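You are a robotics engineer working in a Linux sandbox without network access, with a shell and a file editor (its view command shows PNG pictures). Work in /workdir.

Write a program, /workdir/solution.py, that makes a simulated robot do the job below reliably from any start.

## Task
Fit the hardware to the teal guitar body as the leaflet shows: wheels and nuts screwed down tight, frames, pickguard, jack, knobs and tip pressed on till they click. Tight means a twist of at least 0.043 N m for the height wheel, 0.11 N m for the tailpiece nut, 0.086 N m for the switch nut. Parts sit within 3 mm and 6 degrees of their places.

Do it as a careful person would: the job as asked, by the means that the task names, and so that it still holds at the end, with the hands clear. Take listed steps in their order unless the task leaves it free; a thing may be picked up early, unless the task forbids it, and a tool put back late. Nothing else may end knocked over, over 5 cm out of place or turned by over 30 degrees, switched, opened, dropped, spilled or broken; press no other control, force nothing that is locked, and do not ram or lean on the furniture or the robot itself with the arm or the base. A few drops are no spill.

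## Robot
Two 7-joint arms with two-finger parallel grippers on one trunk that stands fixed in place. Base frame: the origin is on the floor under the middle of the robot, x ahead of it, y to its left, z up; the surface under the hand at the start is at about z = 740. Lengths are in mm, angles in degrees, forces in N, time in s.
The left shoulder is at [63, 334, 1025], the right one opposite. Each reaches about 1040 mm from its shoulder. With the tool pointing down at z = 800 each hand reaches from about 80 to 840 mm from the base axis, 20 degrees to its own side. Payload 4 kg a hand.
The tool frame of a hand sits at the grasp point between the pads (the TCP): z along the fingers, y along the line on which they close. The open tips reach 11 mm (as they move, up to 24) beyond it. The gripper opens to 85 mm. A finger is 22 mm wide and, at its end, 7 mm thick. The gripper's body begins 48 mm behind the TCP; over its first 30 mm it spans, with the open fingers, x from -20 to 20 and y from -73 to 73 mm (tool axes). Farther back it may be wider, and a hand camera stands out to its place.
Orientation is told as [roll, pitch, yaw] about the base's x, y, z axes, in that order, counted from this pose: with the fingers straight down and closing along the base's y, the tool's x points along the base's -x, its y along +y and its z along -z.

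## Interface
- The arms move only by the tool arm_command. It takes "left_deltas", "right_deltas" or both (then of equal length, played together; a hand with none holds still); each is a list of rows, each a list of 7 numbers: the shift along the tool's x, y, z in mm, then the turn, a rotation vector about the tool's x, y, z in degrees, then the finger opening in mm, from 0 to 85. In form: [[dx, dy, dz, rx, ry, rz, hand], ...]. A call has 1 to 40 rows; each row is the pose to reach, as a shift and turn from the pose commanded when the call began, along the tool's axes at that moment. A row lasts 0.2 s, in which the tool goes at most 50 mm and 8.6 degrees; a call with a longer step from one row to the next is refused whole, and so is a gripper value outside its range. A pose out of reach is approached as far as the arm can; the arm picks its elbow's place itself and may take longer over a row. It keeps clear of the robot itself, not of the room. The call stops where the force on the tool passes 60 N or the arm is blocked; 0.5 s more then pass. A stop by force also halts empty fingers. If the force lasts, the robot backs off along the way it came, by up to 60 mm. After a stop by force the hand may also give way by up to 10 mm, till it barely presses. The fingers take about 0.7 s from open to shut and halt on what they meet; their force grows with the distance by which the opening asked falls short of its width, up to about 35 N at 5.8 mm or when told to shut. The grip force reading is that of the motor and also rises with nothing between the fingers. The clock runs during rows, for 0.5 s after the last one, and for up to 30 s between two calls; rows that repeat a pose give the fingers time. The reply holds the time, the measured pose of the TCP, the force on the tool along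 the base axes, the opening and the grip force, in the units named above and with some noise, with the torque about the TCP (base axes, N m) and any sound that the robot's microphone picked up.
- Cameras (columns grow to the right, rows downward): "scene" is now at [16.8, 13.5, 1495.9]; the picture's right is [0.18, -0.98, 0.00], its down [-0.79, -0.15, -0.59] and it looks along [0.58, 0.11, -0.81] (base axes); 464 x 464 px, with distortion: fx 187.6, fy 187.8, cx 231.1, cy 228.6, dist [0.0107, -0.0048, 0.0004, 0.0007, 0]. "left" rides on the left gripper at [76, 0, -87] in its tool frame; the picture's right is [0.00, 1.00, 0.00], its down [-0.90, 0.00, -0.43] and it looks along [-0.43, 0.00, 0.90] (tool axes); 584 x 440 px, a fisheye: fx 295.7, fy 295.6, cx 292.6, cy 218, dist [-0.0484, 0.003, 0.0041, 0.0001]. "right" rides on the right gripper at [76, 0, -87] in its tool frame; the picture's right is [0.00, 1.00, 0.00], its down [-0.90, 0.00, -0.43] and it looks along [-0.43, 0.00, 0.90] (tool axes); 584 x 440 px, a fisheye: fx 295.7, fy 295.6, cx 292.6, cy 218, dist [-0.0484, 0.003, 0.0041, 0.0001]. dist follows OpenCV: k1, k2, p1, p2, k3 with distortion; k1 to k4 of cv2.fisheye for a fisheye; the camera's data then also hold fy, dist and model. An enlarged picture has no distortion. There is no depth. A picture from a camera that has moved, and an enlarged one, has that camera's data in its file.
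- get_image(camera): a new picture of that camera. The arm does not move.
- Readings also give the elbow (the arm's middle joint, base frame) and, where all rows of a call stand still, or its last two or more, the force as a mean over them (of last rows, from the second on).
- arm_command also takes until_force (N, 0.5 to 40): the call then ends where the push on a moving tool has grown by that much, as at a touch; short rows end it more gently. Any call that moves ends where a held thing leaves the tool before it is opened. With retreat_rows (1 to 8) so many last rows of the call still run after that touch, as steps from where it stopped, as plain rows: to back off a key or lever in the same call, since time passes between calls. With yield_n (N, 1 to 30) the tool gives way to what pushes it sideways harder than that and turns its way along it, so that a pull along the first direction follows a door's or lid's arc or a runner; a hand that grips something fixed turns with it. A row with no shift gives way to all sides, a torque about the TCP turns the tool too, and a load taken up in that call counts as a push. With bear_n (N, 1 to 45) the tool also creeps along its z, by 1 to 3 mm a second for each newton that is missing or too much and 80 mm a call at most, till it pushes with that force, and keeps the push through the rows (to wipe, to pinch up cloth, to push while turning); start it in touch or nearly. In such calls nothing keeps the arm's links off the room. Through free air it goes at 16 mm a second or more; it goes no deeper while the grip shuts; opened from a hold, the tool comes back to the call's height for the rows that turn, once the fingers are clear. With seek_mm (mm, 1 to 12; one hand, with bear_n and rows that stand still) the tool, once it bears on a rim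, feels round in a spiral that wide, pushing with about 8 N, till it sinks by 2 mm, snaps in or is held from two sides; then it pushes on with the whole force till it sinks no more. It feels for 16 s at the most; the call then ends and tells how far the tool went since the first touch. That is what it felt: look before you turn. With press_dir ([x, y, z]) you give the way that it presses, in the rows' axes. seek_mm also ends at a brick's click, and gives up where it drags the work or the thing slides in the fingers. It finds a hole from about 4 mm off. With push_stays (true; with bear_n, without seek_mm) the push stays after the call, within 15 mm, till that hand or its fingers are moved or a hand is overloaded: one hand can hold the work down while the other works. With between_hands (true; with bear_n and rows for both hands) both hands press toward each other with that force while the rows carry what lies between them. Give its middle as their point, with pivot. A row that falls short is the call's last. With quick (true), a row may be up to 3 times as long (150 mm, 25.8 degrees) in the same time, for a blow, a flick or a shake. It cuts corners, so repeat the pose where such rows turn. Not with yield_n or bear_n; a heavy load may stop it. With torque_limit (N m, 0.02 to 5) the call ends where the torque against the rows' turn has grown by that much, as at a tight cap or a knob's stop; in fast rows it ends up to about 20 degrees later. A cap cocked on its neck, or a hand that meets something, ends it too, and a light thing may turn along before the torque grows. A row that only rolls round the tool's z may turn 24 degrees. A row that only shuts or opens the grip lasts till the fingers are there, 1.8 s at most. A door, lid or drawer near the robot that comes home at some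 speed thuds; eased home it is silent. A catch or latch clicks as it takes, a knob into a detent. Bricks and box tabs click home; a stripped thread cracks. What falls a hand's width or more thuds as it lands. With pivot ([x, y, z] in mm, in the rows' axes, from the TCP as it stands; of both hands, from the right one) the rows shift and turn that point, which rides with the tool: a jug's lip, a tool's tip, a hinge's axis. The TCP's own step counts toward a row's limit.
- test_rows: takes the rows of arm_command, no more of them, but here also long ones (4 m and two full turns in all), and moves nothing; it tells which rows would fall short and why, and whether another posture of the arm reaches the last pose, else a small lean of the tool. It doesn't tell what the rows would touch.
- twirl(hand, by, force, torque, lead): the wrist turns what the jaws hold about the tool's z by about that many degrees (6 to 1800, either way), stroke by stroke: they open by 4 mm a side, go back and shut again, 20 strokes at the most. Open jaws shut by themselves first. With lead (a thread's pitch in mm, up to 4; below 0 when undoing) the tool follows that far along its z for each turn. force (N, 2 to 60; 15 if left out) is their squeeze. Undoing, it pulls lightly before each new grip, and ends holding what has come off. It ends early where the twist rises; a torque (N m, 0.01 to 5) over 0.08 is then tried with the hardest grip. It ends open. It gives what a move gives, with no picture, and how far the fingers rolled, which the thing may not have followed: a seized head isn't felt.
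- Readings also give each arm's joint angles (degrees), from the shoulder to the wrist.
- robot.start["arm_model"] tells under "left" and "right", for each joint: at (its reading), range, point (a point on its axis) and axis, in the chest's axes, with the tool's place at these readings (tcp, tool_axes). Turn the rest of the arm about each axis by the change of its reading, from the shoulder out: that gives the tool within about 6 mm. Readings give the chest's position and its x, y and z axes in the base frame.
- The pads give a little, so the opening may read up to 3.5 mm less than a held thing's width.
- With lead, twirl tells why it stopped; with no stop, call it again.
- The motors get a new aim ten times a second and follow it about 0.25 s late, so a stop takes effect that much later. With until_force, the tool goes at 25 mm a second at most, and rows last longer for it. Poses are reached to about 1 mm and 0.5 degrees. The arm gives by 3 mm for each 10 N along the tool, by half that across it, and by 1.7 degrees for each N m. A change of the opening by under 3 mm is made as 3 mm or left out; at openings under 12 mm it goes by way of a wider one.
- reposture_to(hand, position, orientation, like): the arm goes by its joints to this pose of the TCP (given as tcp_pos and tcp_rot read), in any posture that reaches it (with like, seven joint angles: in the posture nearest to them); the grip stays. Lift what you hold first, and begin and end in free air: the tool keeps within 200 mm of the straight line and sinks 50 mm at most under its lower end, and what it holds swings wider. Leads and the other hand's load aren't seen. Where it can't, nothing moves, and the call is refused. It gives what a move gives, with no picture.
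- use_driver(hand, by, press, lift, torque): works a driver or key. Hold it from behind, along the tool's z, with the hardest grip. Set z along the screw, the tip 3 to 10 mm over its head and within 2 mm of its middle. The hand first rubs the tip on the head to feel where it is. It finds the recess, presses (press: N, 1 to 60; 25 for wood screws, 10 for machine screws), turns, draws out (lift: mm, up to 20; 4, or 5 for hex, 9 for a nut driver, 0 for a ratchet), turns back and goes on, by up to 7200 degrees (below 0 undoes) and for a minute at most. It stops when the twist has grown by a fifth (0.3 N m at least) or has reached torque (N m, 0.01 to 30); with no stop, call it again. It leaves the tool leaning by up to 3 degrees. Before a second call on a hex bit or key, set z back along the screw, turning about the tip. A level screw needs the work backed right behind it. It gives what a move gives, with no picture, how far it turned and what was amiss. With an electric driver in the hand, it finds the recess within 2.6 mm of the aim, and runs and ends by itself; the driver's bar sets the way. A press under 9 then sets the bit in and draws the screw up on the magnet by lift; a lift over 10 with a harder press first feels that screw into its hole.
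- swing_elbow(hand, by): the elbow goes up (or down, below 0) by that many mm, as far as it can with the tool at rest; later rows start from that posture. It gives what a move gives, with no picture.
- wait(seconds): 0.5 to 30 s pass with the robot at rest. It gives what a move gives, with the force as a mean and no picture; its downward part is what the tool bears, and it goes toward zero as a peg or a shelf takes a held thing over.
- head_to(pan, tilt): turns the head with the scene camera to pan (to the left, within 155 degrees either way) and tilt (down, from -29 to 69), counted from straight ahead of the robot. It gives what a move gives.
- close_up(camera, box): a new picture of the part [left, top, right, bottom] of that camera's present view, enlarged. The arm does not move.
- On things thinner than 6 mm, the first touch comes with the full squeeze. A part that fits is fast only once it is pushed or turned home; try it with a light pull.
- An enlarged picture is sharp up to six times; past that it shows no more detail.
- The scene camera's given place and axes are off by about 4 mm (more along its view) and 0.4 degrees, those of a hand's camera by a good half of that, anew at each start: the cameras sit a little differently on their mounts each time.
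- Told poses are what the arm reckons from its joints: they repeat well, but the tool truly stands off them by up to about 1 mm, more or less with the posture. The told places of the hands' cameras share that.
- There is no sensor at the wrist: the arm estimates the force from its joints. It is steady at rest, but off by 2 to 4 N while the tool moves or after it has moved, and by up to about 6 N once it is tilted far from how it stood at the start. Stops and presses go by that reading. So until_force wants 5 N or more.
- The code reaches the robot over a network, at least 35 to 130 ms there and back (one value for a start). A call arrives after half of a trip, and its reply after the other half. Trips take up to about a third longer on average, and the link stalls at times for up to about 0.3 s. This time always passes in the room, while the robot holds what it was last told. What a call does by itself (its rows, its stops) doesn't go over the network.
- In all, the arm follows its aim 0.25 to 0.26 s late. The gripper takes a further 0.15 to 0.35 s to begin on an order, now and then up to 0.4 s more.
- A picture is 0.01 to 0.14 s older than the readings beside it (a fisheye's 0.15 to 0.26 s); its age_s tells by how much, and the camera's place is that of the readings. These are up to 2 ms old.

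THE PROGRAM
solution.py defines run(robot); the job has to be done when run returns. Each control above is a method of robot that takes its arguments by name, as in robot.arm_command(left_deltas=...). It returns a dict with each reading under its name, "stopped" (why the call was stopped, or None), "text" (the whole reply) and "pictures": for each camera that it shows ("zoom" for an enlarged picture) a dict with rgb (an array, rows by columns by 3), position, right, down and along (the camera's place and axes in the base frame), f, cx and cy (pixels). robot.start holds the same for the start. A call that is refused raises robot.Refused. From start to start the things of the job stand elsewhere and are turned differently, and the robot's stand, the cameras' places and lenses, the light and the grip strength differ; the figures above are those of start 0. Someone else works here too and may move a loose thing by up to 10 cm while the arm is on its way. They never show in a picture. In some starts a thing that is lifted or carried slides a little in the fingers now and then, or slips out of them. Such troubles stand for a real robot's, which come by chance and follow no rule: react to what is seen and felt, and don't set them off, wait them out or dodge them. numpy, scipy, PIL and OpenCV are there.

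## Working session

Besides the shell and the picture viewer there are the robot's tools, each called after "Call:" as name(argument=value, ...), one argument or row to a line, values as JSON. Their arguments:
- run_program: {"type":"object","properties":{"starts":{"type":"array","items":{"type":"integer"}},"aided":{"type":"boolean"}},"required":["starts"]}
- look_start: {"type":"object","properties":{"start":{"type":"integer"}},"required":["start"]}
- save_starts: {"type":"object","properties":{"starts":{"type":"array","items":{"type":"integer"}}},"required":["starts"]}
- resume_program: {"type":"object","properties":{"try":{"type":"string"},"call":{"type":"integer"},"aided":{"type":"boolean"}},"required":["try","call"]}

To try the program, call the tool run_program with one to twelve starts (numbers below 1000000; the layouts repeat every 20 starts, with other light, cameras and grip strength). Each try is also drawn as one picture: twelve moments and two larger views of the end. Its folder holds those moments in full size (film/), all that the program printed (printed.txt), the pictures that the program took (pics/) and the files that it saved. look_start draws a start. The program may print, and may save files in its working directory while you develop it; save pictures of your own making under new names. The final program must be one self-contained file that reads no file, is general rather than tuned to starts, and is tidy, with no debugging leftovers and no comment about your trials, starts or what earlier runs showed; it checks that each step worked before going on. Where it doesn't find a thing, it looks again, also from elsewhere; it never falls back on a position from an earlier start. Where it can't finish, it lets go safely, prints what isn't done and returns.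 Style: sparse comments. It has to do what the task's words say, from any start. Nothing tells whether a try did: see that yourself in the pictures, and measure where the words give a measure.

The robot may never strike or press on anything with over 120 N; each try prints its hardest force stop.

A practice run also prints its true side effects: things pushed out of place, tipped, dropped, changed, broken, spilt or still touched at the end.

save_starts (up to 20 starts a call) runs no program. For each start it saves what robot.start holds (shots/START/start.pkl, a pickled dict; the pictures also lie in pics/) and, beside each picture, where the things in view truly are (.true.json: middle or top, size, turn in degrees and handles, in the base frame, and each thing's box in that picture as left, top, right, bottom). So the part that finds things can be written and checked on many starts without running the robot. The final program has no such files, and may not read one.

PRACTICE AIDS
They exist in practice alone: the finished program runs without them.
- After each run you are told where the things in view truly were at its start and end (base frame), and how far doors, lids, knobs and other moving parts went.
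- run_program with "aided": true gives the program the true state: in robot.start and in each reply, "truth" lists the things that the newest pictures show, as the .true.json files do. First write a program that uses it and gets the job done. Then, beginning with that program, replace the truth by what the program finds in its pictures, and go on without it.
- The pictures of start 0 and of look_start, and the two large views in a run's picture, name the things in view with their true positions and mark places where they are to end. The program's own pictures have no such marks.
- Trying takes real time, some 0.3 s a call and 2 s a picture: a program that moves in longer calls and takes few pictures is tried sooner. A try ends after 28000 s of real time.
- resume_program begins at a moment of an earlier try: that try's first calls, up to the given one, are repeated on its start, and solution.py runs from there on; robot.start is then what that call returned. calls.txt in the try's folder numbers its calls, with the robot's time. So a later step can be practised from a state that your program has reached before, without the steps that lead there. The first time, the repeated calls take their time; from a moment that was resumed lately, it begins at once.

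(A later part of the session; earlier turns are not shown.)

View /workdir/runs/003_start0/film.png

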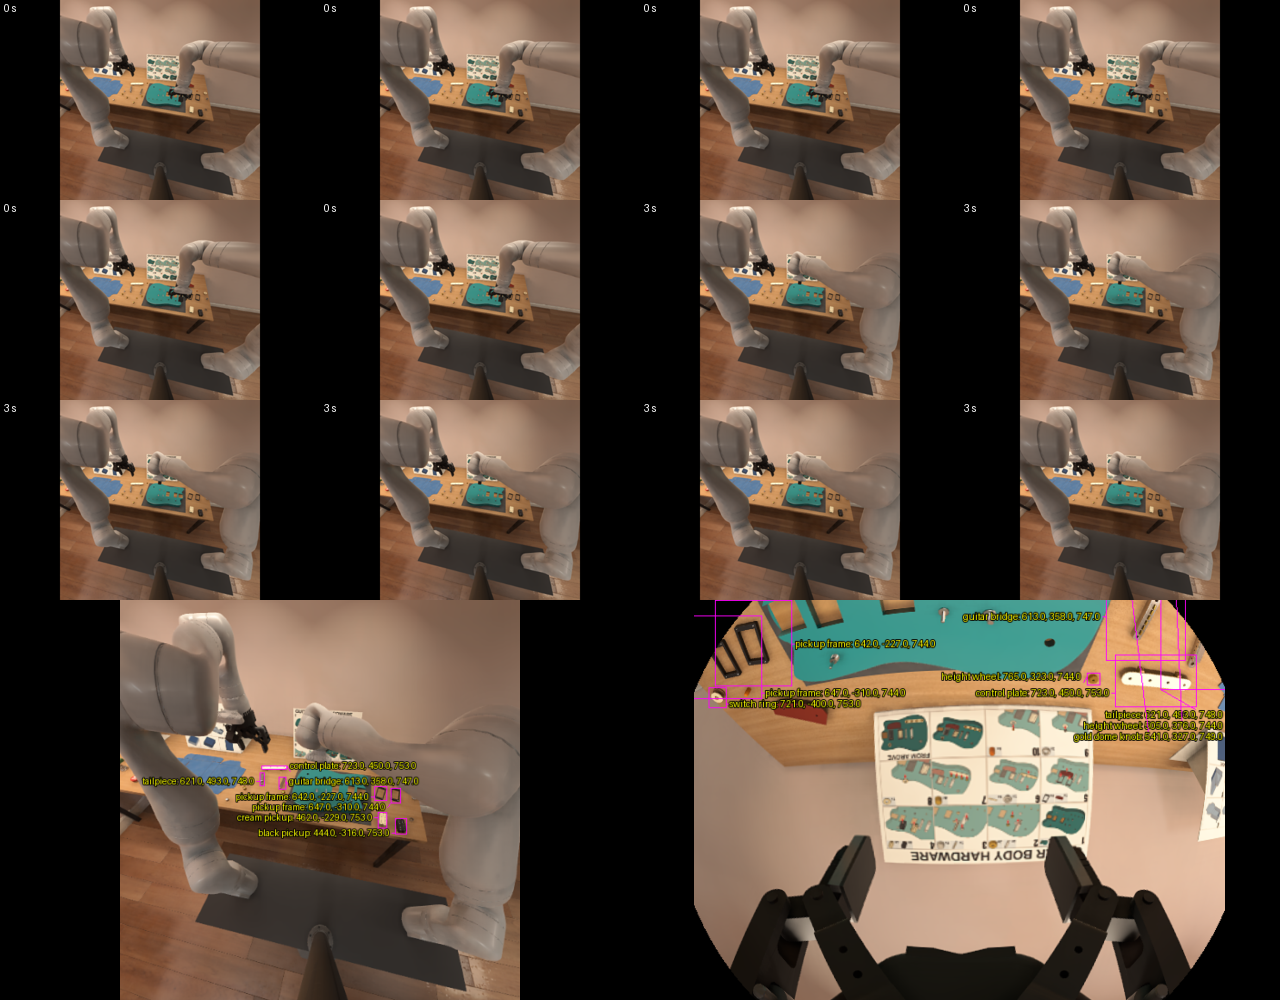

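```bash
cd /workdir && cat > solution.py <<'E'
import numpy as np, os, sys
from PIL import Image
def run(robot):
    r = robot.reposture_to(hand='right', position=[700,100,940], orientation=[0,-55,0])
    r = robot.get_image(camera='right')
    for j in range(3):
        for i in range(3):
            x=150+i*110; y=70+j*82
            r=robot.close_up(camera='right', box=[x,y,x+124,y+94])
            Image.fromarray(r['pictures']['zoom']['rgb'][::-1,::-1]).save(f'leaf_{j}_{i}.png')
E
```

```text
(no output)
```

Call:
run_program(
  starts=[0],
  aided=true,
)

```text
start 0: the program ran to its end; ended at 6 s after 11 calls; force stops 0; side effects: none; picture: runs/004_start0/film.png
truly, at the start (base frame, mm): cream pickup middle [462.0, -229.0, 753.0], turned -96.0 degrees; black pickup middle [444.0, -316.0, 753.0], turned -84.0 degrees; guitar bridge middle [613.0, 358.0, 747.0], turned -91.0 degrees; tailpiece middle [621.0, 493.0, 748.0], turned 108.0 degrees; control plate middle [723.0, 450.0, 753.0], turned -79.0 degrees; switch ring middle [721.0, -400.0, 753.0], turned -97.0 degrees; pickup frame middle [642.0, -227.0, 744.0], turned -104.0 degrees; pickup frame middle [647.0, -310.0, 744.0], turned -99.0 degrees; height wheel middle [505.0, 376.0, 744.0], turned 58.0 degrees; tailpiece nut middle [435.0, 623.0, 747.0], turned -80.0 degrees; height wheel middle [765.0, 323.0, 744.0], turned 90.0 degrees; tailpiece nut middle [576.0, 557.0, 747.0], turned -78.0 degrees; gold dome knob middle [441.0, 389.0, 749.0], turned 102.0 degrees; gold dome knob middle [491.0, 487.0, 749.0], turned 94.0 degrees; gold dome knob middle [527.0, 561.0, 749.0], turned 73.0 degrees; gold dome knob middle [541.0, 327.0, 749.0], turned 147.0 degrees
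truly, at the end (base frame, mm): cream pickup middle [462.0, -229.0, 753.0], turned -96.0 degrees; black pickup middle [444.0, -316.0, 753.0], turned -84.0 degrees; guitar bridge middle [613.0, 358.0, 747.0], turned -91.0 degrees; tailpiece middle [621.0, 493.0, 748.0], turned 108.0 degrees; control plate middle [723.0, 450.0, 753.0], turned -79.0 degrees; switch ring middle [721.0, -400.0, 753.0], turned -97.0 degrees; pickup frame middle [642.0, -227.0, 744.0], turned -104.0 degrees; pickup frame middle [647.0, -310.0, 744.0], turned -99.0 degrees; height wheel middle [505.0, 376.0, 744.0], turned 58.0 degrees; tailpiece nut middle [435.0, 623.0, 747.0], turned -80.0 degrees; height wheel middle [765.0, 323.0, 744.0], turned 90.0 degrees; tailpiece nut middle [576.0, 557.0, 747.0], turned -78.0 degrees; gold dome knob middle [441.0, 389.0, 749.0], turned 102.0 degrees; gold dome knob middle [491.0, 487.0, 749.0], turned 94.0 degrees; gold dome knob middle [527.0, 561.0, 749.0], turned 73.0 degrees; gold dome knob middle [541.0, 327.0, 749.0], turned 147.0 degrees
```

```bash
cd /workdir/runs/004_start0 && python3 -c "
import numpy as np
from PIL import Image
rows=[np.hstack([np.array(Image.open(f'leaf_{j}_{i}.png')) for i in (2,1,0)]) for j in (2,1,0)]
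im=np.vstack(rows); print(im.shape)
Image.fromarray(im).save('/workdir/pics/leaf.png')"
```

```text
(1752, 1752, 3)
```

View /workdir/pics/leaf.png

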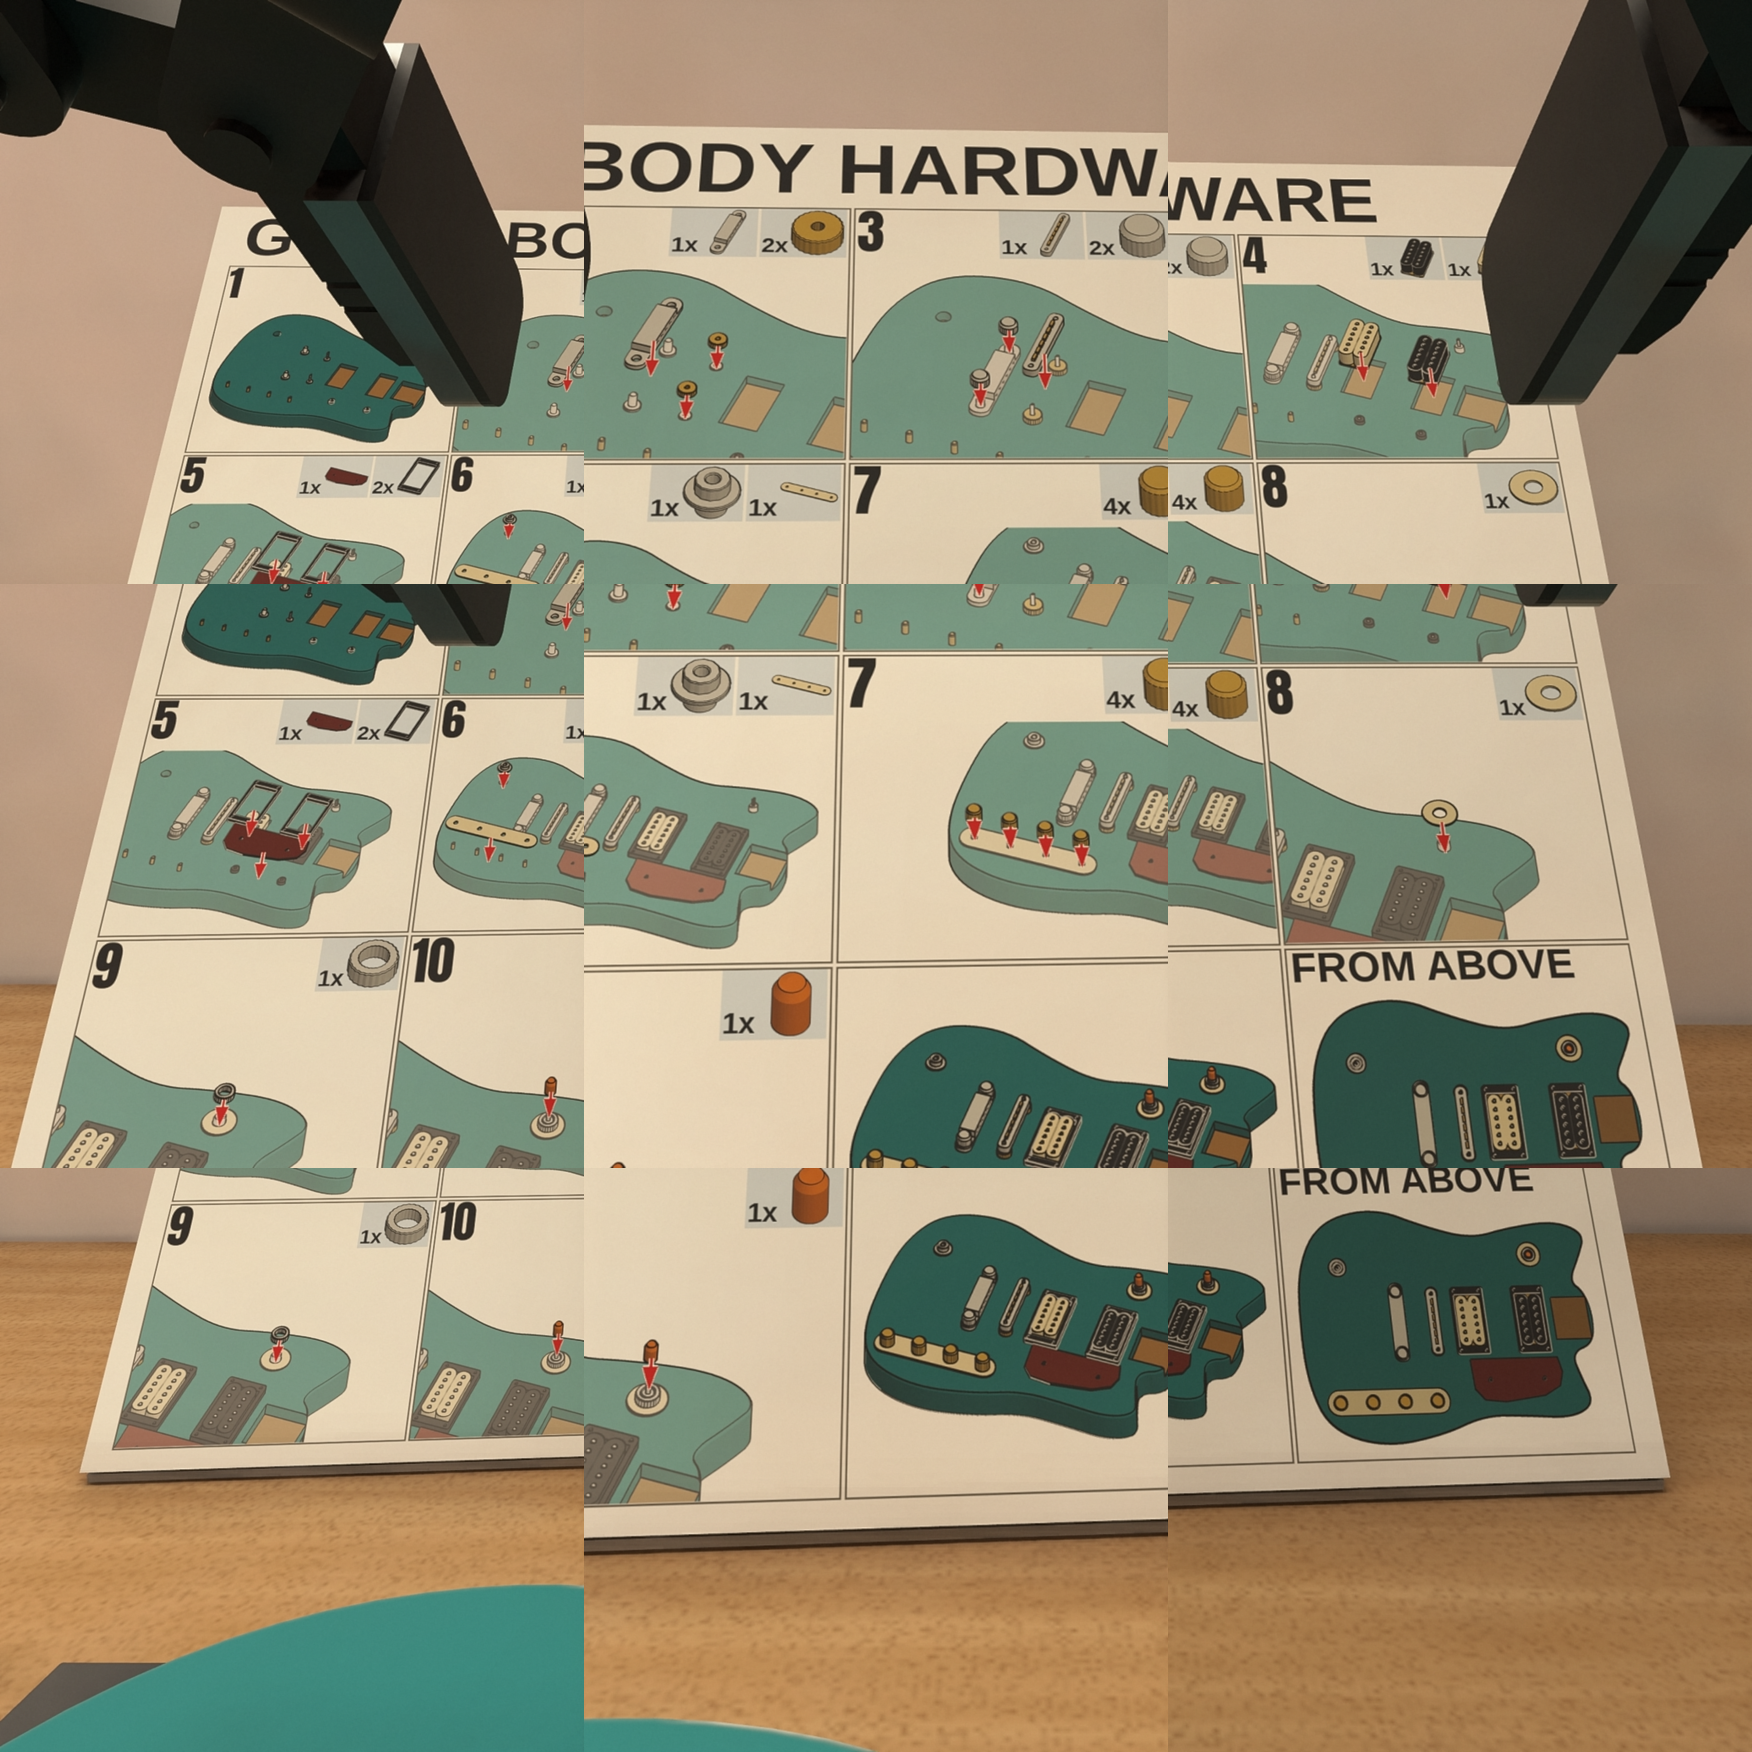

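```bash
mkdir -p /workdir/dev && cd /workdir/dev && cat > base.py <<'E'
import numpy as np, cv2, json, pickle, time
from scipy.spatial.transform import Rotation as Rot
from PIL import Image

DOWN = np.diag([-1.0, 1.0, -1.0])

def rotz(a):
    return Rot.from_euler('z', a, degrees=True).as_matrix()

def attitude(yaw=0.0, pitch=0.0, roll=0.0):
    return Rot.from_euler('xyz', [roll, pitch, yaw], degrees=True).as_matrix() @ DOWN

class View:
    def __init__(s, p):
        s.rgb = p.get('rgb')
        s.pos = np.array(p['position'], float)
        R = np.array([p['right'], p['down'], p['along']], float).T
        u, _, vt = np.linalg.svd(R); s.R = u @ vt
        s.f = np.array([p['f'], p.get('fy', p['f'])]); s.c = np.array([p['cx'], p['cy']])
        s.model = p.get('model'); s.dist = np.array(p.get('dist', [0]*5), float)
    def project(s, P):
        q = (np.asarray(P, float) - s.pos) @ s.R
        if s.model == 'fisheye':
            r = np.hypot(q[..., 0], q[..., 1]) + 1e-9
            t = np.arctan2(r, q[..., 2]); k = s.dist
            xy = q[..., :2] * (t * (1 + k[0]*t**2 + k[1]*t**4 + k[2]*t**6 + k[3]*t**8) / r)[..., None]
        else:
            xy = q[..., :2] / np.maximum(q[..., 2:], 1e-3)
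            if s.model:
                k = s.dist; x, y = xy[..., 0], xy[..., 1]; r2 = x*x + y*y
                g = 1 + k[0]*r2 + k[1]*r2**2 + k[4]*r2**3
                xy = np.stack([x*g + 2*k[2]*x*y + k[3]*(r2 + 2*x*x), y*g + k[2]*(r2 + 2*y*y) + 2*k[3]*x*y], -1)
        return xy * s.f + s.c
    def ray(s, uv):
        xy = (np.asarray(uv, float) - s.c) / s.f
        if s.model == 'fisheye':
            rd = np.hypot(xy[..., 0], xy[..., 1]) + 1e-9; t = rd.copy(); k = s.dist
            for _ in range(10):
                t = rd / (1 + k[0]*t**2 + k[1]*t**4 + k[2]*t**6 + k[3]*t**8)
            d = np.concatenate([xy * (np.sin(t) / rd)[..., None], np.cos(t)[..., None]], -1)
        else:
            d = np.concatenate([xy, np.ones_like(xy[..., :1])], -1)
        d = d @ s.R.T
        return d / np.linalg.norm(d, axis=-1, keepdims=True)
    def hit(s, uv, z):
        d = s.ray(uv)
        return s.pos + d * ((z - s.pos[2]) / d[..., 2:])
    def ortho(s, x0, x1, y0, y1, z, res):
        xs = np.arange(x1, x0, -res); ys = np.arange(y1, y0, -res)
        X, Y = np.meshgrid(xs, ys, indexing='ij')
        uv = s.project(np.stack([X, Y, np.full_like(X, z)], -1)).astype(np.float32)
        return cv2.remap(s.rgb, uv[..., 0], uv[..., 1], cv2.INTER_CUBIC)

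def load(path):
    p = json.load(open(path + '.json')); p['rgb'] = np.array(Image.open(path + '.png').convert('RGB'))
    return View(p)

class Hand:
    def __init__(s, robot, side):
        s.robot, s.side = robot, side
        s.note(robot.start)
        if side in robot.start.get('pictures', {}):
            p = robot.start['pictures'][side]
        else:
            p = robot.get_image(camera=side)['pictures'][side]
        s.cam0 = {k: v for k, v in p.items() if k != 'rgb'}
        v = View(p)
        s.cam_p = s.R.T @ (v.pos - s.p); s.cam_R = s.R.T @ v.R
        s.opening = 85 if s.width > 84 else s.width
    def note(s, r):
        k = s.side
        if k + '_tcp_pos' not in r: r = s.robot.wait(seconds=0.5)
        s.r = r
        s.p = np.array(r[k + '_tcp_pos'], float)
        s.R = Rot.from_euler('xyz', r[k + '_tcp_rot'], degrees=True).as_matrix() @ DOWN
        s.width = r[k + '_gripper_width']; s.F = np.array(r[k + '_wrist_force'])
        return r
    def rows(s, rows, **kw):
        return s.note(s.robot.arm_command(**{s.side + '_deltas': [[float(v) for v in r] for r in rows]}, **kw))
    def go(s, p, R=None, opening=None, step=40, turn=8, hold=1, **kw):
        if opening is not None: s.opening = opening
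        R = s.R if R is None else R
        d = s.R.T @ (np.array(p, float) - s.p); w = Rot.from_matrix(s.R.T @ R).as_rotvec(degrees=True)
        n = int(max(1, np.ceil(np.linalg.norm(d) / step), np.ceil(np.linalg.norm(w) / turn)))
        fr = [(i + 1) / n for i in range(n)] + [1] * hold
        return s.rows([[*(d * f), *(w * f), s.opening] for f in fr], **kw)
    def view(s):
        v = View(s.cam0); v.pos = s.p + s.R @ s.cam_p; v.R = s.R @ s.cam_R
        return v
    def zoom(s, P, half):
        v = s.view(); P = np.array(P, float)
        uv = v.project(P); h = max(20, half * v.f[0] / np.linalg.norm(P - v.pos))
        box = [uv[0] - h, uv[1] - h, uv[0] + h, uv[1] + h]
        box = [int(round(np.clip(b, 0, m))) for b, m in zip(box, (584, 440, 584, 440))]
        r = s.robot.close_up(camera=s.side, box=box)
        s.last = r
        return View(r['pictures']['zoom'])
    def show(s, tag=''):
        r = s.r; k = s.side
        extra = [l for l in r['text'].split('\n') if not l.startswith(('t:', 'left_', 'right_', 'chest', 'head'))]
        print(tag, 't', r['t'], r[k+'_tcp_pos'], r[k+'_tcp_rot'], 'F', r[k+'_wrist_force'], 'M', r[k+'_moment'], 'w', r[k+'_gripper_width'], r[k+'_grip_force'], r['stopped'], extra)
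E
cat > e1.py <<'E'
def run(robot):
    L, Rr = Hand(robot,'left'), Hand(robot,'right')
    t=time.time()
    r=Rr.go([620,-300,1000], attitude(0,15)); print(r.keys(), r['pictures'].keys(), time.time()-t); Rr.show()
    v=Rr.zoom([600,-300,740],250); print(Rr.last['text'], {k:x for k,x in Rr.last['pictures']['zoom'].items() if k!='rgb'}, time.time()-t)
    Image.fromarray(v.ortho(380,860,-520,-100,740,0.5)).save('right.png')
    robot.get_image(camera='right')
    L.go([620,450,1000], attitude(0,15)); L.show()
    v=L.zoom([600,450,740],250)
    Image.fromarray(v.ortho(380,860,250,670,740,0.5)).save('left.png')
    Rr.go([620,50,1020], attitude(0,15)); Rr.show()
    v=Rr.zoom([600,50,780],250)
    Image.fromarray(v.ortho(380,860,-170,300,780,0.5)).save('mid.png')
    print(Rr.last['truth'])
E
cat base.py e1.py > ../solution.py
```

```text
(no output)
```

Call:
run_program(
  starts=[0],
  aided=true,
)

```text
start 0: the program ran to its end; ended at 8 s after 7 calls; force stops 0; side effects: none; picture: runs/005_start0/film.png
truly, at the start (base frame, mm): cream pickup middle [462.0, -229.0, 753.0], turned -96.0 degrees; black pickup middle [444.0, -316.0, 753.0], turned -84.0 degrees; guitar bridge middle [613.0, 358.0, 747.0], turned -91.0 degrees; tailpiece middle [621.0, 493.0, 748.0], turned 108.0 degrees; control plate middle [723.0, 450.0, 753.0], turned -79.0 degrees; switch ring middle [721.0, -400.0, 753.0], turned -97.0 degrees; pickup frame middle [642.0, -227.0, 744.0], turned -104.0 degrees; pickup frame middle [647.0, -310.0, 744.0], turned -99.0 degrees; height wheel middle [505.0, 376.0, 744.0], turned 58.0 degrees; tailpiece nut middle [435.0, 623.0, 747.0], turned -80.0 degrees; height wheel middle [765.0, 323.0, 744.0], turned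 90.0 degrees; tailpiece nut middle [576.0, 557.0, 747.0], turned -78.0 degrees; gold dome knob middle [441.0, 389.0, 749.0], turned 102.0 degrees; gold dome knob middle [491.0, 487.0, 749.0], turned 94.0 degrees; gold dome knob middle [527.0, 561.0, 749.0], turned 73.0 degrees; gold dome knob middle [541.0, 327.0, 749.0], turned 147.0 degrees
truly, at the end (base frame, mm): cream pickup middle [462.0, -229.0, 753.0], turned -96.0 degrees; black pickup middle [444.0, -316.0, 753.0], turned -84.0 degrees; guitar bridge middle [613.0, 358.0, 747.0], turned -91.0 degrees; tailpiece middle [621.0, 493.0, 748.0], turned 108.0 degrees; control plate middle [723.0, 450.0, 753.0], turned -79.0 degrees; switch ring middle [721.0, -400.0, 753.0], turned -97.0 degrees; pickup frame middle [642.0, -227.0, 744.0], turned -104.0 degrees; pickup frame middle [647.0, -310.0, 744.0], turned -99.0 degrees; height wheel middle [505.0, 376.0, 744.0], turned 58.0 degrees; tailpiece nut middle [435.0, 623.0, 747.0], turned -80.0 degrees; height wheel middle [765.0, 323.0, 744.0], turned 90.0 degrees; tailpiece nut middle [576.0, 557.0, 747.0], turned -78.0 degrees; gold dome knob middle [441.0, 389.0, 749.0], turned 102.0 degrees; gold dome knob middle [491.0, 487.0, 749.0], turned 94.0 degrees; gold dome knob middle [527.0, 561.0, 749.0], turned 73.0 degrees; gold dome knob middle [541.0, 327.0, 749.0], turned 147.0 degrees
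['right hand out of reach, approached as far as the arm can: row 5 (row 5: joint 6 at its end (1 is at the shoulder); short by 11.0 mm and 0.0 degrees)', "right joints allow a turn about the tool's z of: [340.0, -20.0]"]
[{'name': 'cream pickup', 'centre': [462.0, -229.0, 753.0], 'size': [36.0, 68.0, 26.0], 'yaw': -96.0, 'tilt': 0, 'foot_top_z': [740.0, 765.0]}, {'name': 'black pickup', 'centre': [444.0, -316.0, 753.0], 'size': [36.0, 68.0, 26.0], 'yaw': -84.0, 'tilt': 0, 'foot_top_z': [740.0, 765.0]}, {'name': 'guitar bridge', 'centre': [613.0, 358.0, 747.0], 'size': [15.0, 88.0, 14.0], 'yaw': -91.0, 'tilt': 0, 'foot_top_z': [740.0, 754.0]}, {'name': 'tailpiece', 'centre': [621.0, 493.0, 748.0], 'size': [20.0, 104.0, 16.0], 'yaw': 108.0, 'tilt': 0, 'foot_top_z': [740.0, 756.0]}, {'name': 'control plate', 'centre': [723.0, 450.0, 753.0], 'size': [166.0, 32.0, 2.0], 'yaw': -79.0, 'tilt': 0, 'foot_top_z': [752.0, 754.0]}, {'name': 'switch ring', 'centre': [721.0, -400.0, 753.0], 'size': [33.0, 33.0, 2.0], 'yaw': -97.0, 'tilt': 0, 'foot_top_z': [752.0, 754.0]}, {'name': 'pickup frame', 'centre': [642.0, -227.0, 744.0], 'size': [46.0, 89.0, 8.0], 'yaw': -104.0, 'tilt': 0, 'foot_top_z': [740.0, 748.0]}, {'name': 'pickup frame', 'centre': [647.0, -310.0, 744.0], 'size': [46.0, 89.0, 8.0], 'yaw': -99.0, 'tilt': 0, 'foot_top_z': [740.0, 748.0]}, {'name': 'height wheel', 'centre': [505.0, 376.0, 744.0], 'size': [17.0, 17.0, 8.0], 'yaw': 58.0, 'tilt': 0, 'foot_top_z': [740.0, 748.0]}, {'name': 'tailpiece nut', 'centre': [435.0, 623.0, 747.0], 'size': [18.0, 18.0, 14.0], 'yaw': -80.0, 'tilt': 0, 'foot_top_z': [740.0, 754.0]}, {'name': 'height wheel', 'centre': [765.0, 323.0, 744.0], 'size': [17.0, 17.0, 8.0], 'yaw': 90.0, 'tilt': 0, 'foot_top_z': [740.0, 748.0]}, {'name': 'tailpiece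 nut', 'centre': [576.0, 557.0, 747.0], 'size': [18.0, 18.0, 14.0], 'yaw': -78.0, 'tilt': 0, 'foot_top_z': [740.0, 754.0]}, {'name': 'gold dome knob', 'centre': [441.0, 389.0, 749.0], 'size': [19.0, 19.0, 19.0], 'yaw': 102.0, 'tilt': 0, 'foot_top_z': [740.0, 759.0]}, {'name': 'gold dome knob', 'centre': [491.0, 487.0, 749.0], 'size': [19.0, 19.0, 19.0], 'yaw': 94.0, 'tilt': 0, 'foot_top_z': [740.0, 759.0]}, {'name': 'gold dome knob', 'centre': [527.0, 561.0, 749.0], 'size': [19.0, 19.0, 19.0], 'yaw': 73.0, 'tilt': 0, 'foot_top_z': [740.0, 759.0]}, {'name': 'gold dome knob', 'centre': [541.0, 327.0, 749.0], 'size': [19.0, 19.0, 19.0], 'yaw': 147.0, 'tilt': 0, 'foot_top_z': [740.0, 759.0]}]
```

```bash
cd /workdir/runs/005_start0 && cut -c1-700 printed.txt | head -8; ls pics; python3 -c "
import numpy as np
from PIL import Image
im=np.hstack([np.array(Image.open(f'{n}.png')) for n in ('left','mid','right')])
Image.fromarray(im).resize((im.shape[1]*3//4,im.shape[0]*3//4)).save('/workdir/pics/t.png')"
```

```text
dict_keys(['stopped', 'text', 't', 'left_tcp_pos', 'left_tcp_rot', 'left_wrist_force', 'left_moment', 'left_gripper_width', 'left_grip_force', 'left_joint angles', 'left_elbow', 'right_tcp_pos', 'right_tcp_rot', 'right_wrist_force', 'right_moment', 'right_gripper_width', 'right_grip_force', 'right_joint angles', 'right_elbow', "right joints allow a turn about the tool's z of", 'chest position', 'chest axes', 'head pan, tilt', 'truth', 'pictures']) dict_keys([]) 1.2031526565551758
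 t 2.8 [619.7, -300.2, 999.6] [0.0, 15.1, -0.1] F [-1.2, -1.1, 1.1] M [0.12, -0.14, -0.02] w 85.3 0.0 None ["right joints allow a turn about the tool's z of: [360.0, 0.0]"]
0.83 times; it has an f, cx and cy of its own {'position': array([ 569.8, -299.6, 1104.6]), 'right': array([ 3.4e-03,  1.0e+00, -9.0e-04]), 'down': array([ 0.9833, -0.0031,  0.1821]), 'along': array([ 0.1821, -0.0016, -0.9833]), 'f': 245.6, 'cx': 290.8, 'cy': 341.5, 'age_s': 0.163} 2.291710615158081
 t 5.7 [620.5, 450.5, 999.8] [0.1, 15.1, 0.0] F [0.9, 3.1, 0.4] M [-0.65, 0.09, 0.26] w 85.3 0.1 None ["left joints allow a turn about the tool's z of: [350.0, -20.0]"]
 t 8.1 [617.8, -115.5, 1009.3] [-0.1, 14.4, -0.2] F [0.4, -1.0, 0.8] M [0.21, -0.07, -0.11] w 85.3 0.0 None ['right hand out of reach, approached as far as the arm can: row 5 (row 5: joint 6 at its end (1 is at the shoulder); short by 11.0 mm and 0.0 degrees)', "right joints allow a turn about the tool's z of: [340.0, -20.0]"]
[{'name': 'cream pickup', 'centre': [462.0, -229.0, 753.0], 'size': [36.0, 68.0, 26.0], 'yaw': -96.0, 'tilt': 0, 'foot_top_z': [740.0, 765.0]}, {'name': 'black pickup', 'centre': [444.0, -316.0, 753.0], 'size': [36.0, 68.0, 26.0], 'yaw': -84.0, 'tilt': 0, 'foot_top_z': [740.0, 765.0]}, {'name': 'guitar bridge', 'centre': [613.0, 358.0, 747.0], 'size': [15.0, 88.0, 14.0], 'yaw': -91.0, 'tilt': 0, 'foot_top_z': [740.0, 754.0]}, {'name': 'tailpiece', 'centre': [621.0, 493.0, 748.0], 'size': [20.0, 104.0, 16.0], 'yaw': 108.0, 'tilt': 0, 'foot_top_z': [740.0, 756.0]}, {'name': 'control plate', 'centre': [723.0, 450.0, 753.0], 'size': [166.0, 32.0, 2.0], 'yaw': -79.0, 'tilt': 0, 'foot_top_z': [752
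000_left.json
000_left.png
000_right.json
000_right.png
000_scene.json
000_scene.png
002_zoom.json
002_zoom.png
003_right.json
003_right.png
006_zoom.json
006_zoom.png
008_zoom.json
008_zoom.png
```

View /workdir/pics/t.png

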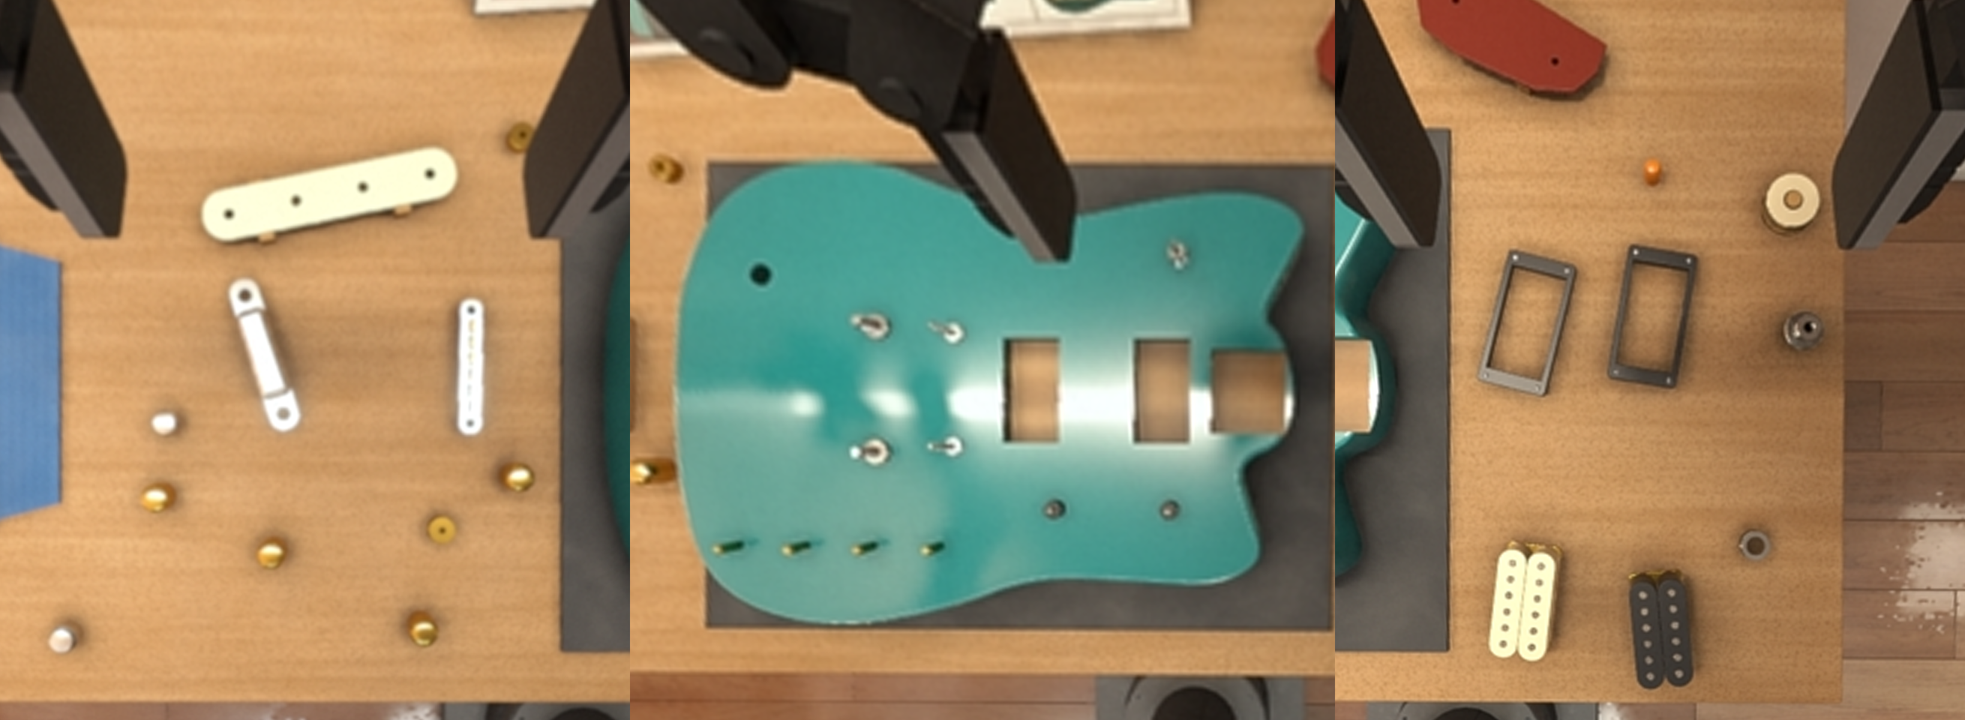

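```bash
cd /workdir/dev && cat > e2.py <<'E'
def run(robot):
    L, Rr = Hand(robot,'left'), Hand(robot,'right')
    out={}
    robot.head_to(pan=150,tilt=-20); robot.get_image(camera='scene')
    def shot(H,name,P,half):
        v=H.zoom(P,half); out[name]=H.last['pictures']['zoom']
    def top(H,name,P,half,h=90):
        H.go([P[0]+60,P[1],P[2]+h], attitude(0)); H.show(name)
        shot(H,name+'_top',P,half)
    lp={'bridge':([613,358,750],55),'tail':([621,493,750],60),'plate':([723,450,750],90),'wheel':([505,376,746],18),'nut':([576,557,750],18),'knob':([491,487,750],18)}
    rp={'cream':([462,-229,755],50),'black':([444,-316,755],50),'frame':([642,-227,745],55),'ring':([721,-400,750],28),'jack':([637,-408,750],22),'snut':([497,-380,745],18),'tip':([740,-311,748],18),'guard':([822,-222,752],75)}
    bl={'hole':([677,213,780],18),'tstud':([559,137,785],20),'bpost':([563,85,785],20),'pot':([496,180,785],35)}
    br={'cav':([600,32,780],60),'sw':([691,-65,785],22),'gstud':([521,-60,780],18)}
    for n,(P,h) in lp.items(): top(L,n,P,h)
    L.go([560,700,800], attitude(0)); L.show()
    for n,(P,h) in lp.items(): shot(L,n+'_side',P,h)
    L.go([560,700,900], attitude(0))
    Rr.go([500,-250,950], attitude(0))
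    for n,(P,h) in bl.items(): top(L,n,P,h)
    L.go([560,330,880], attitude(0));L.go([560,330,800], attitude(0)); L.show()
    for n,(P,h) in bl.items(): shot(L,n+'_side',P,h)
    L.go([560,400,950], attitude(0)); L.go([300,700,950], attitude(0)); robot.get_image(camera='left')
    for n,(P,h) in rp.items():
        top(Rr,n,P,h)
    r=robot.get_image(camera='right'); print(r['truth'])
    Rr.go([600,-520,860], attitude(0));Rr.go([600,-520,770], attitude(0)); Rr.show()
    for n,(P,h) in rp.items(): shot(Rr,n+'_side',P,h)
    Rr.go([600,-520,900], attitude(0))
    for n,(P,h) in br.items(): top(Rr,n,P,h)
    r=robot.get_image(camera='right'); print(r['truth'])
    Rr.go([600,-190,880], attitude(0));Rr.go([600,-190,800], attitude(0)); Rr.show()
    for n,(P,h) in br.items(): shot(Rr,n+'_side',P,h)
    pickle.dump(out,open('out.pkl','wb'))
    print('.'*3000)
E
cat base.py e2.py > ../solution.py
```

```text
(no output)
```

Call:
run_program(
  starts=[0],
  aided=true,
)

```text
start 0: the program crashed; ended at 19 s after 19 calls; force stops 0; side effects: none; picture: runs/006_start0/film.png
truly, at the start (base frame, mm): cream pickup middle [462.0, -229.0, 753.0], turned -96.0 degrees; black pickup middle [444.0, -316.0, 753.0], turned -84.0 degrees; guitar bridge middle [613.0, 358.0, 747.0], turned -91.0 degrees; tailpiece middle [621.0, 493.0, 748.0], turned 108.0 degrees; control plate middle [723.0, 450.0, 753.0], turned -79.0 degrees; switch ring middle [721.0, -400.0, 753.0], turned -97.0 degrees; pickup frame middle [642.0, -227.0, 744.0], turned -104.0 degrees; pickup frame middle [647.0, -310.0, 744.0], turned -99.0 degrees; height wheel middle [505.0, 376.0, 744.0], turned 58.0 degrees; tailpiece nut middle [435.0, 623.0, 747.0], turned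 -80.0 degrees; height wheel middle [765.0, 323.0, 744.0], turned 90.0 degrees; tailpiece nut middle [576.0, 557.0, 747.0], turned -78.0 degrees; gold dome knob middle [441.0, 389.0, 749.0], turned 102.0 degrees; gold dome knob middle [491.0, 487.0, 749.0], turned 94.0 degrees; gold dome knob middle [527.0, 561.0, 749.0], turned 73.0 degrees; gold dome knob middle [541.0, 327.0, 749.0], turned 147.0 degrees
truly, at the end (base frame, mm): cream pickup middle [462.0, -229.0, 753.0], turned -96.0 degrees; black pickup middle [444.0, -316.0, 753.0], turned -84.0 degrees; guitar bridge middle [613.0, 358.0, 747.0], turned -91.0 degrees; tailpiece middle [621.0, 493.0, 748.0], turned 108.0 degrees; control plate middle [723.0, 450.0, 753.0], turned -79.0 degrees; switch ring middle [721.0, -400.0, 753.0], turned -97.0 degrees; pickup frame middle [642.0, -227.0, 744.0], turned -104.0 degrees; pickup frame middle [647.0, -310.0, 744.0], turned -99.0 degrees; height wheel middle [505.0, 376.0, 744.0], turned 58.0 degrees; tailpiece nut middle [435.0, 623.0, 747.0], turned -80.0 degrees; height wheel middle [765.0, 323.0, 744.0], turned 90.0 degrees; tailpiece nut middle [576.0, 557.0, 747.0], turned -78.0 degrees; gold dome knob middle [441.0, 389.0, 749.0], turned 102.0 degrees; gold dome knob middle [491.0, 487.0, 749.0], turned 94.0 degrees; gold dome knob middle [527.0, 561.0, 749.0], turned 73.0 degrees; gold dome knob middle [541.0, 327.0, 749.0], turned 147.0 degrees
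bridge t 5.4 [672.9, 358.3, 839.5] [0.0, 0.0, 0.0] F [0.6, 3.7, 0.9] M [-0.82, -0.03, 0.07] w 85.3 0.1 None ["left joints allow a turn about the tool's z of: [360.0, -30.0]"]
tail t 7.3 [681.3, 493.0, 840.7] [0.0, 0.0, 0.0] F [1.3, 0.0, 0.1] M [-0.19, 0.21, 0.14] w 85.3 0.0 None ["left joints allow a turn about the tool's z of: [360.0, -40.0]"]
plate t 9.5 [776.4, 451.9, 840.1] [-0.2, -0.5, 0.1] F [1.5, 1.3, 1.6] M [-0.45, 0.16, 0.0] w 85.3 0.2 None ['left hand out of reach, approached as far as the arm can: row 3 (row 3: joint 4 at its end (1 is at the shoulder); short by 7.0 mm and 0.0 degrees)', "left joints allow a turn about the tool's z of: [340.0, -10.0]"]
wheel t 12.4 [564.3, 376.2, 836.1] [0.1, 0.1, -0.1] F [1.3, 0.4, 0.7] M [-0.25, 0.07, 0.13] w 85.3 0.0 None ["left joints allow a turn about the tool's z of: [360.0, -50.0]"]
nut t 14.4 [635.9, 557.4, 840.1] [0.0, 0.2, 0.0] F [0.5, 2.4, 1.5] M [-0.44, 0.0, 0.19] w 85.3 0.1 None ["left joints allow a turn about the tool's z of: [360.0, -50.0]"]
knob t 15.9 [550.9, 486.0, 840.1] [0.1, -0.1, 0.0] F [2.5, 0.7, -0.4] M [-0.29, 0.44, 0.02] w 85.3 0.1 None ["left joints allow a turn about the tool's z of: [360.0, -60.0]"]
 t 18.2 [560.3, 701.0, 799.8] [0.0, 0.0, 0.1] F [-0.7, 0.2, 1.3] M [-0.32, -0.1, 0.03] w 85.3 0.1 None ["left joints allow a turn about the tool's z of: [340.0, -60.0]"]
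Traceback (most recent call last):
  File "solution.py", line 117, in run
    for n,(P,h) in lp.items(): shot(L,n+'_side',P,h)
                               ~~~~^^^^^^^^^^^^^^^^^
  File "solution.py", line 107, in shot
    v=H.zoom(P,half); out[name]=H.last['pictures']['zoom']
  File "solution.py", line 95, in zoom
    r = s.robot.close_up(camera=s.side, box=box)
Refused: the box must be [left, top, right, bottom]
```

```bash
cd /workdir && python3 -c "
import json,numpy as np,collections,pickle
A=collections.defaultdict(list)
T={}
for s in range(20):
    seen={}
    for c in ('scene','left','right'):
        for t in json.load(open(f'shots/{s}/pics/000_{c}.true.json'))['things']:
            seen[(t['name'],tuple(t.get('centre',t.get('top',[0]))))]=t
    T[s]=list(seen.values())
    for t in seen.values(): A[t['name']].append((s,t))
pickle.dump(T,open('dev/truth0.pkl','wb'))
for n,l in A.items():
    c=np.array([t['centre'] for s,t in l]); y=np.array([t['yaw'] for s,t in l])
    d=np.minimum(np.hypot(c[:,0]-60,c[:,1]-330),np.hypot(c[:,0]-60,c[:,1]+330))
    print(n,len(l),c.min(0),c.max(0),'reach',np.sort(d)[-3:].round(),set(tuple(t['size']) for s,t in l), set(tuple(t['foot_top_z']) for s,t in l)); 
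    if len(l)<=20: print('   ',y)
print({k:v for k,v in A.items() if len(v)<3})
"
```

```text
cream pickup 20 [ 330. -481.  753.] [ 746. -125.  753.] reach [483. 487. 687.] {(36.0, 68.0, 26.0)} {(740.0, 765.0)}
    [ -96.   17.  103.  135. -105.  -27.  -85.  -90. -175. -179.   29.  170.
 -153.  -82.  -83. -125.  122.  -92.  159.  111.]
black pickup 20 [ 314. -446.  753.] [ 526. -163.  753.] reach [421. 423. 485.] {(36.0, 68.0, 26.0)} {(740.0, 765.0)}
    [ -84.   85.  163.   63.  -90.  128.  -86. -173. -114. -176. -120.   35.
  118. -172.  171.  -70. -157.  155.   93.  118.]
guitar bridge 20 [370. 251. 747.] [756. 664. 747.] reach [602. 652. 704.] {(15.0, 88.0, 14.0)} {(740.0, 754.0)}
    [ -91.  119.   69.   69.  -98.  173. -150.  -57. -126.   -7.    1. -159.
   13. -160. -124.  -26.   68.  -40. -167.    2.]
tailpiece 20 [357. 316. 748.] [713. 637. 748.] reach [584. 609. 654.] {(20.0, 104.0, 16.0)} {(740.0, 756.0)}
    [ 108.   -4.  -89.   79.  143.   73.   63.  -16.    0.  -85. -148.  -44.
   79. -146.  -88.  163.  -94.  -27.   10. -180.]
control plate 20 [577. 293. 753.] [778. 541. 753.] reach [688. 690. 719.] {(166.0, 32.0, 2.0)} {(752.0, 754.0)}
    [ -79. -105.  -79.  -93.  -92.  -92.  -90. -102.  -94.  -60.  -89.  -89.
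  -89.  -77.  -79.  -85.  -89.  -86.  -90.  -89.]
switch ring 20 [ 547. -494.  753.] [ 765. -207.  753.] reach [687. 700. 710.] {(33.0, 33.0, 2.0)} {(752.0, 754.0)}
    [ -97. -127.  -58.  -78.  -68.  -81. -111.  -76.  -65. -109.  -90. -100.
 -121. -117.  -81. -104.  -82. -120.  -63.  -64.]
pickup frame 40 [ 399. -464.  744.] [ 858. -121.  744.] reach [791. 793. 818.] {(46.0, 89.0, 8.0)} {(740.0, 748.0)}
height wheel 40 [258. 230. 744.] [837. 608. 744.] reach [705. 735. 786.] {(17.0, 17.0, 8.0)} {(740.0, 748.0)}
tailpiece nut 40 [310. 235. 747.] [826. 657. 747.] reach [742. 751. 781.] {(18.0, 18.0, 14.0)} {(740.0, 754.0)}
gold dome knob 80 [293.  59. 749.] [785. 638. 749.] reach [704. 709. 733.] {(19.0, 19.0, 19.0)} {(740.0, 759.0)}
{}
```

```bash
cd /workdir/dev && cat > e2.py <<'E'
def run(robot):
    L, Rr = Hand(robot,'left'), Hand(robot,'right')
    out={}
    robot.head_to(pan=150,tilt=-20); robot.get_image(camera='scene')
    def shot(H,name,P,half):
        try:
            v=H.zoom(P,half); out[name]=H.last['pictures']['zoom']
            for t in H.last['truth']: out.setdefault('truth',{})[(t['name'],tuple(t.get('centre',[0])))]=t
        except robot.Refused as e: print(name,e)
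    def top(H,name,P,half,h=90,dy=1,dx=60):
        H.go([min(P[0]+dx,765),P[1],P[2]+h], attitude(0)); H.show(name)
        shot(H,name+'_top',P,half)
        H.go([min(P[0]+20,740),P[1]+dy*130,P[2]+h], attitude(0))
        H.go([min(P[0]+20,740),P[1]+dy*130,P[2]+45], attitude(0)); H.show(name)
        shot(H,name+'_side',P,half)
        H.go(H.p+[0,0,50], attitude(0))
    lp={'bridge':([613,358,750],55),'tail':([621,493,750],60),'plate':([723,450,750],90),'wheel':([505,376,746],18),'nut':([576,557,750],18),'knob':([491,487,750],18)}
    rp={'cream':([462,-229,755],50),'black':([444,-316,755],50),'frame':([642,-227,745],55),'ring':([721,-400,750],28),'jack':([637,-408,750],22),'snut':([497,-380,745],18),'tip':([740,-311,748],18),'guard':([822,-222,752],75)}
    bl={'hole':([677,213,785],18),'tstud':([559,137,785],20),'bpost':([563,85,785],20),'pot':([496,180,785],35)}
    br={'cav':([600,32,785],60),'sw':([691,-65,785],22),'gstud':([521,-60,785],18)}
    for n,(P,h) in lp.items(): top(L,n,P,h)
    Rr.go([500,-250,950], attitude(0))
    for n,(P,h) in bl.items(): top(L,n,P,h)
    L.go([560,400,950], attitude(0)); L.go([100,800,950], attitude(60)); robot.get_image(camera='left')
    for n,(P,h) in rp.items():
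        top(Rr,n,P,h,dy=-1)
    r=robot.get_image(camera='right'); print(r['truth'])
    for n,(P,h) in br.items(): top(Rr,n,P,h,dy=-1)
    r=robot.get_image(camera='right'); print(r['truth'])
    pickle.dump(out,open('out.pkl','wb'))
    print(' '*4000)
E
cat base.py e2.py > ../solution.py
```

```text
(no output)
```

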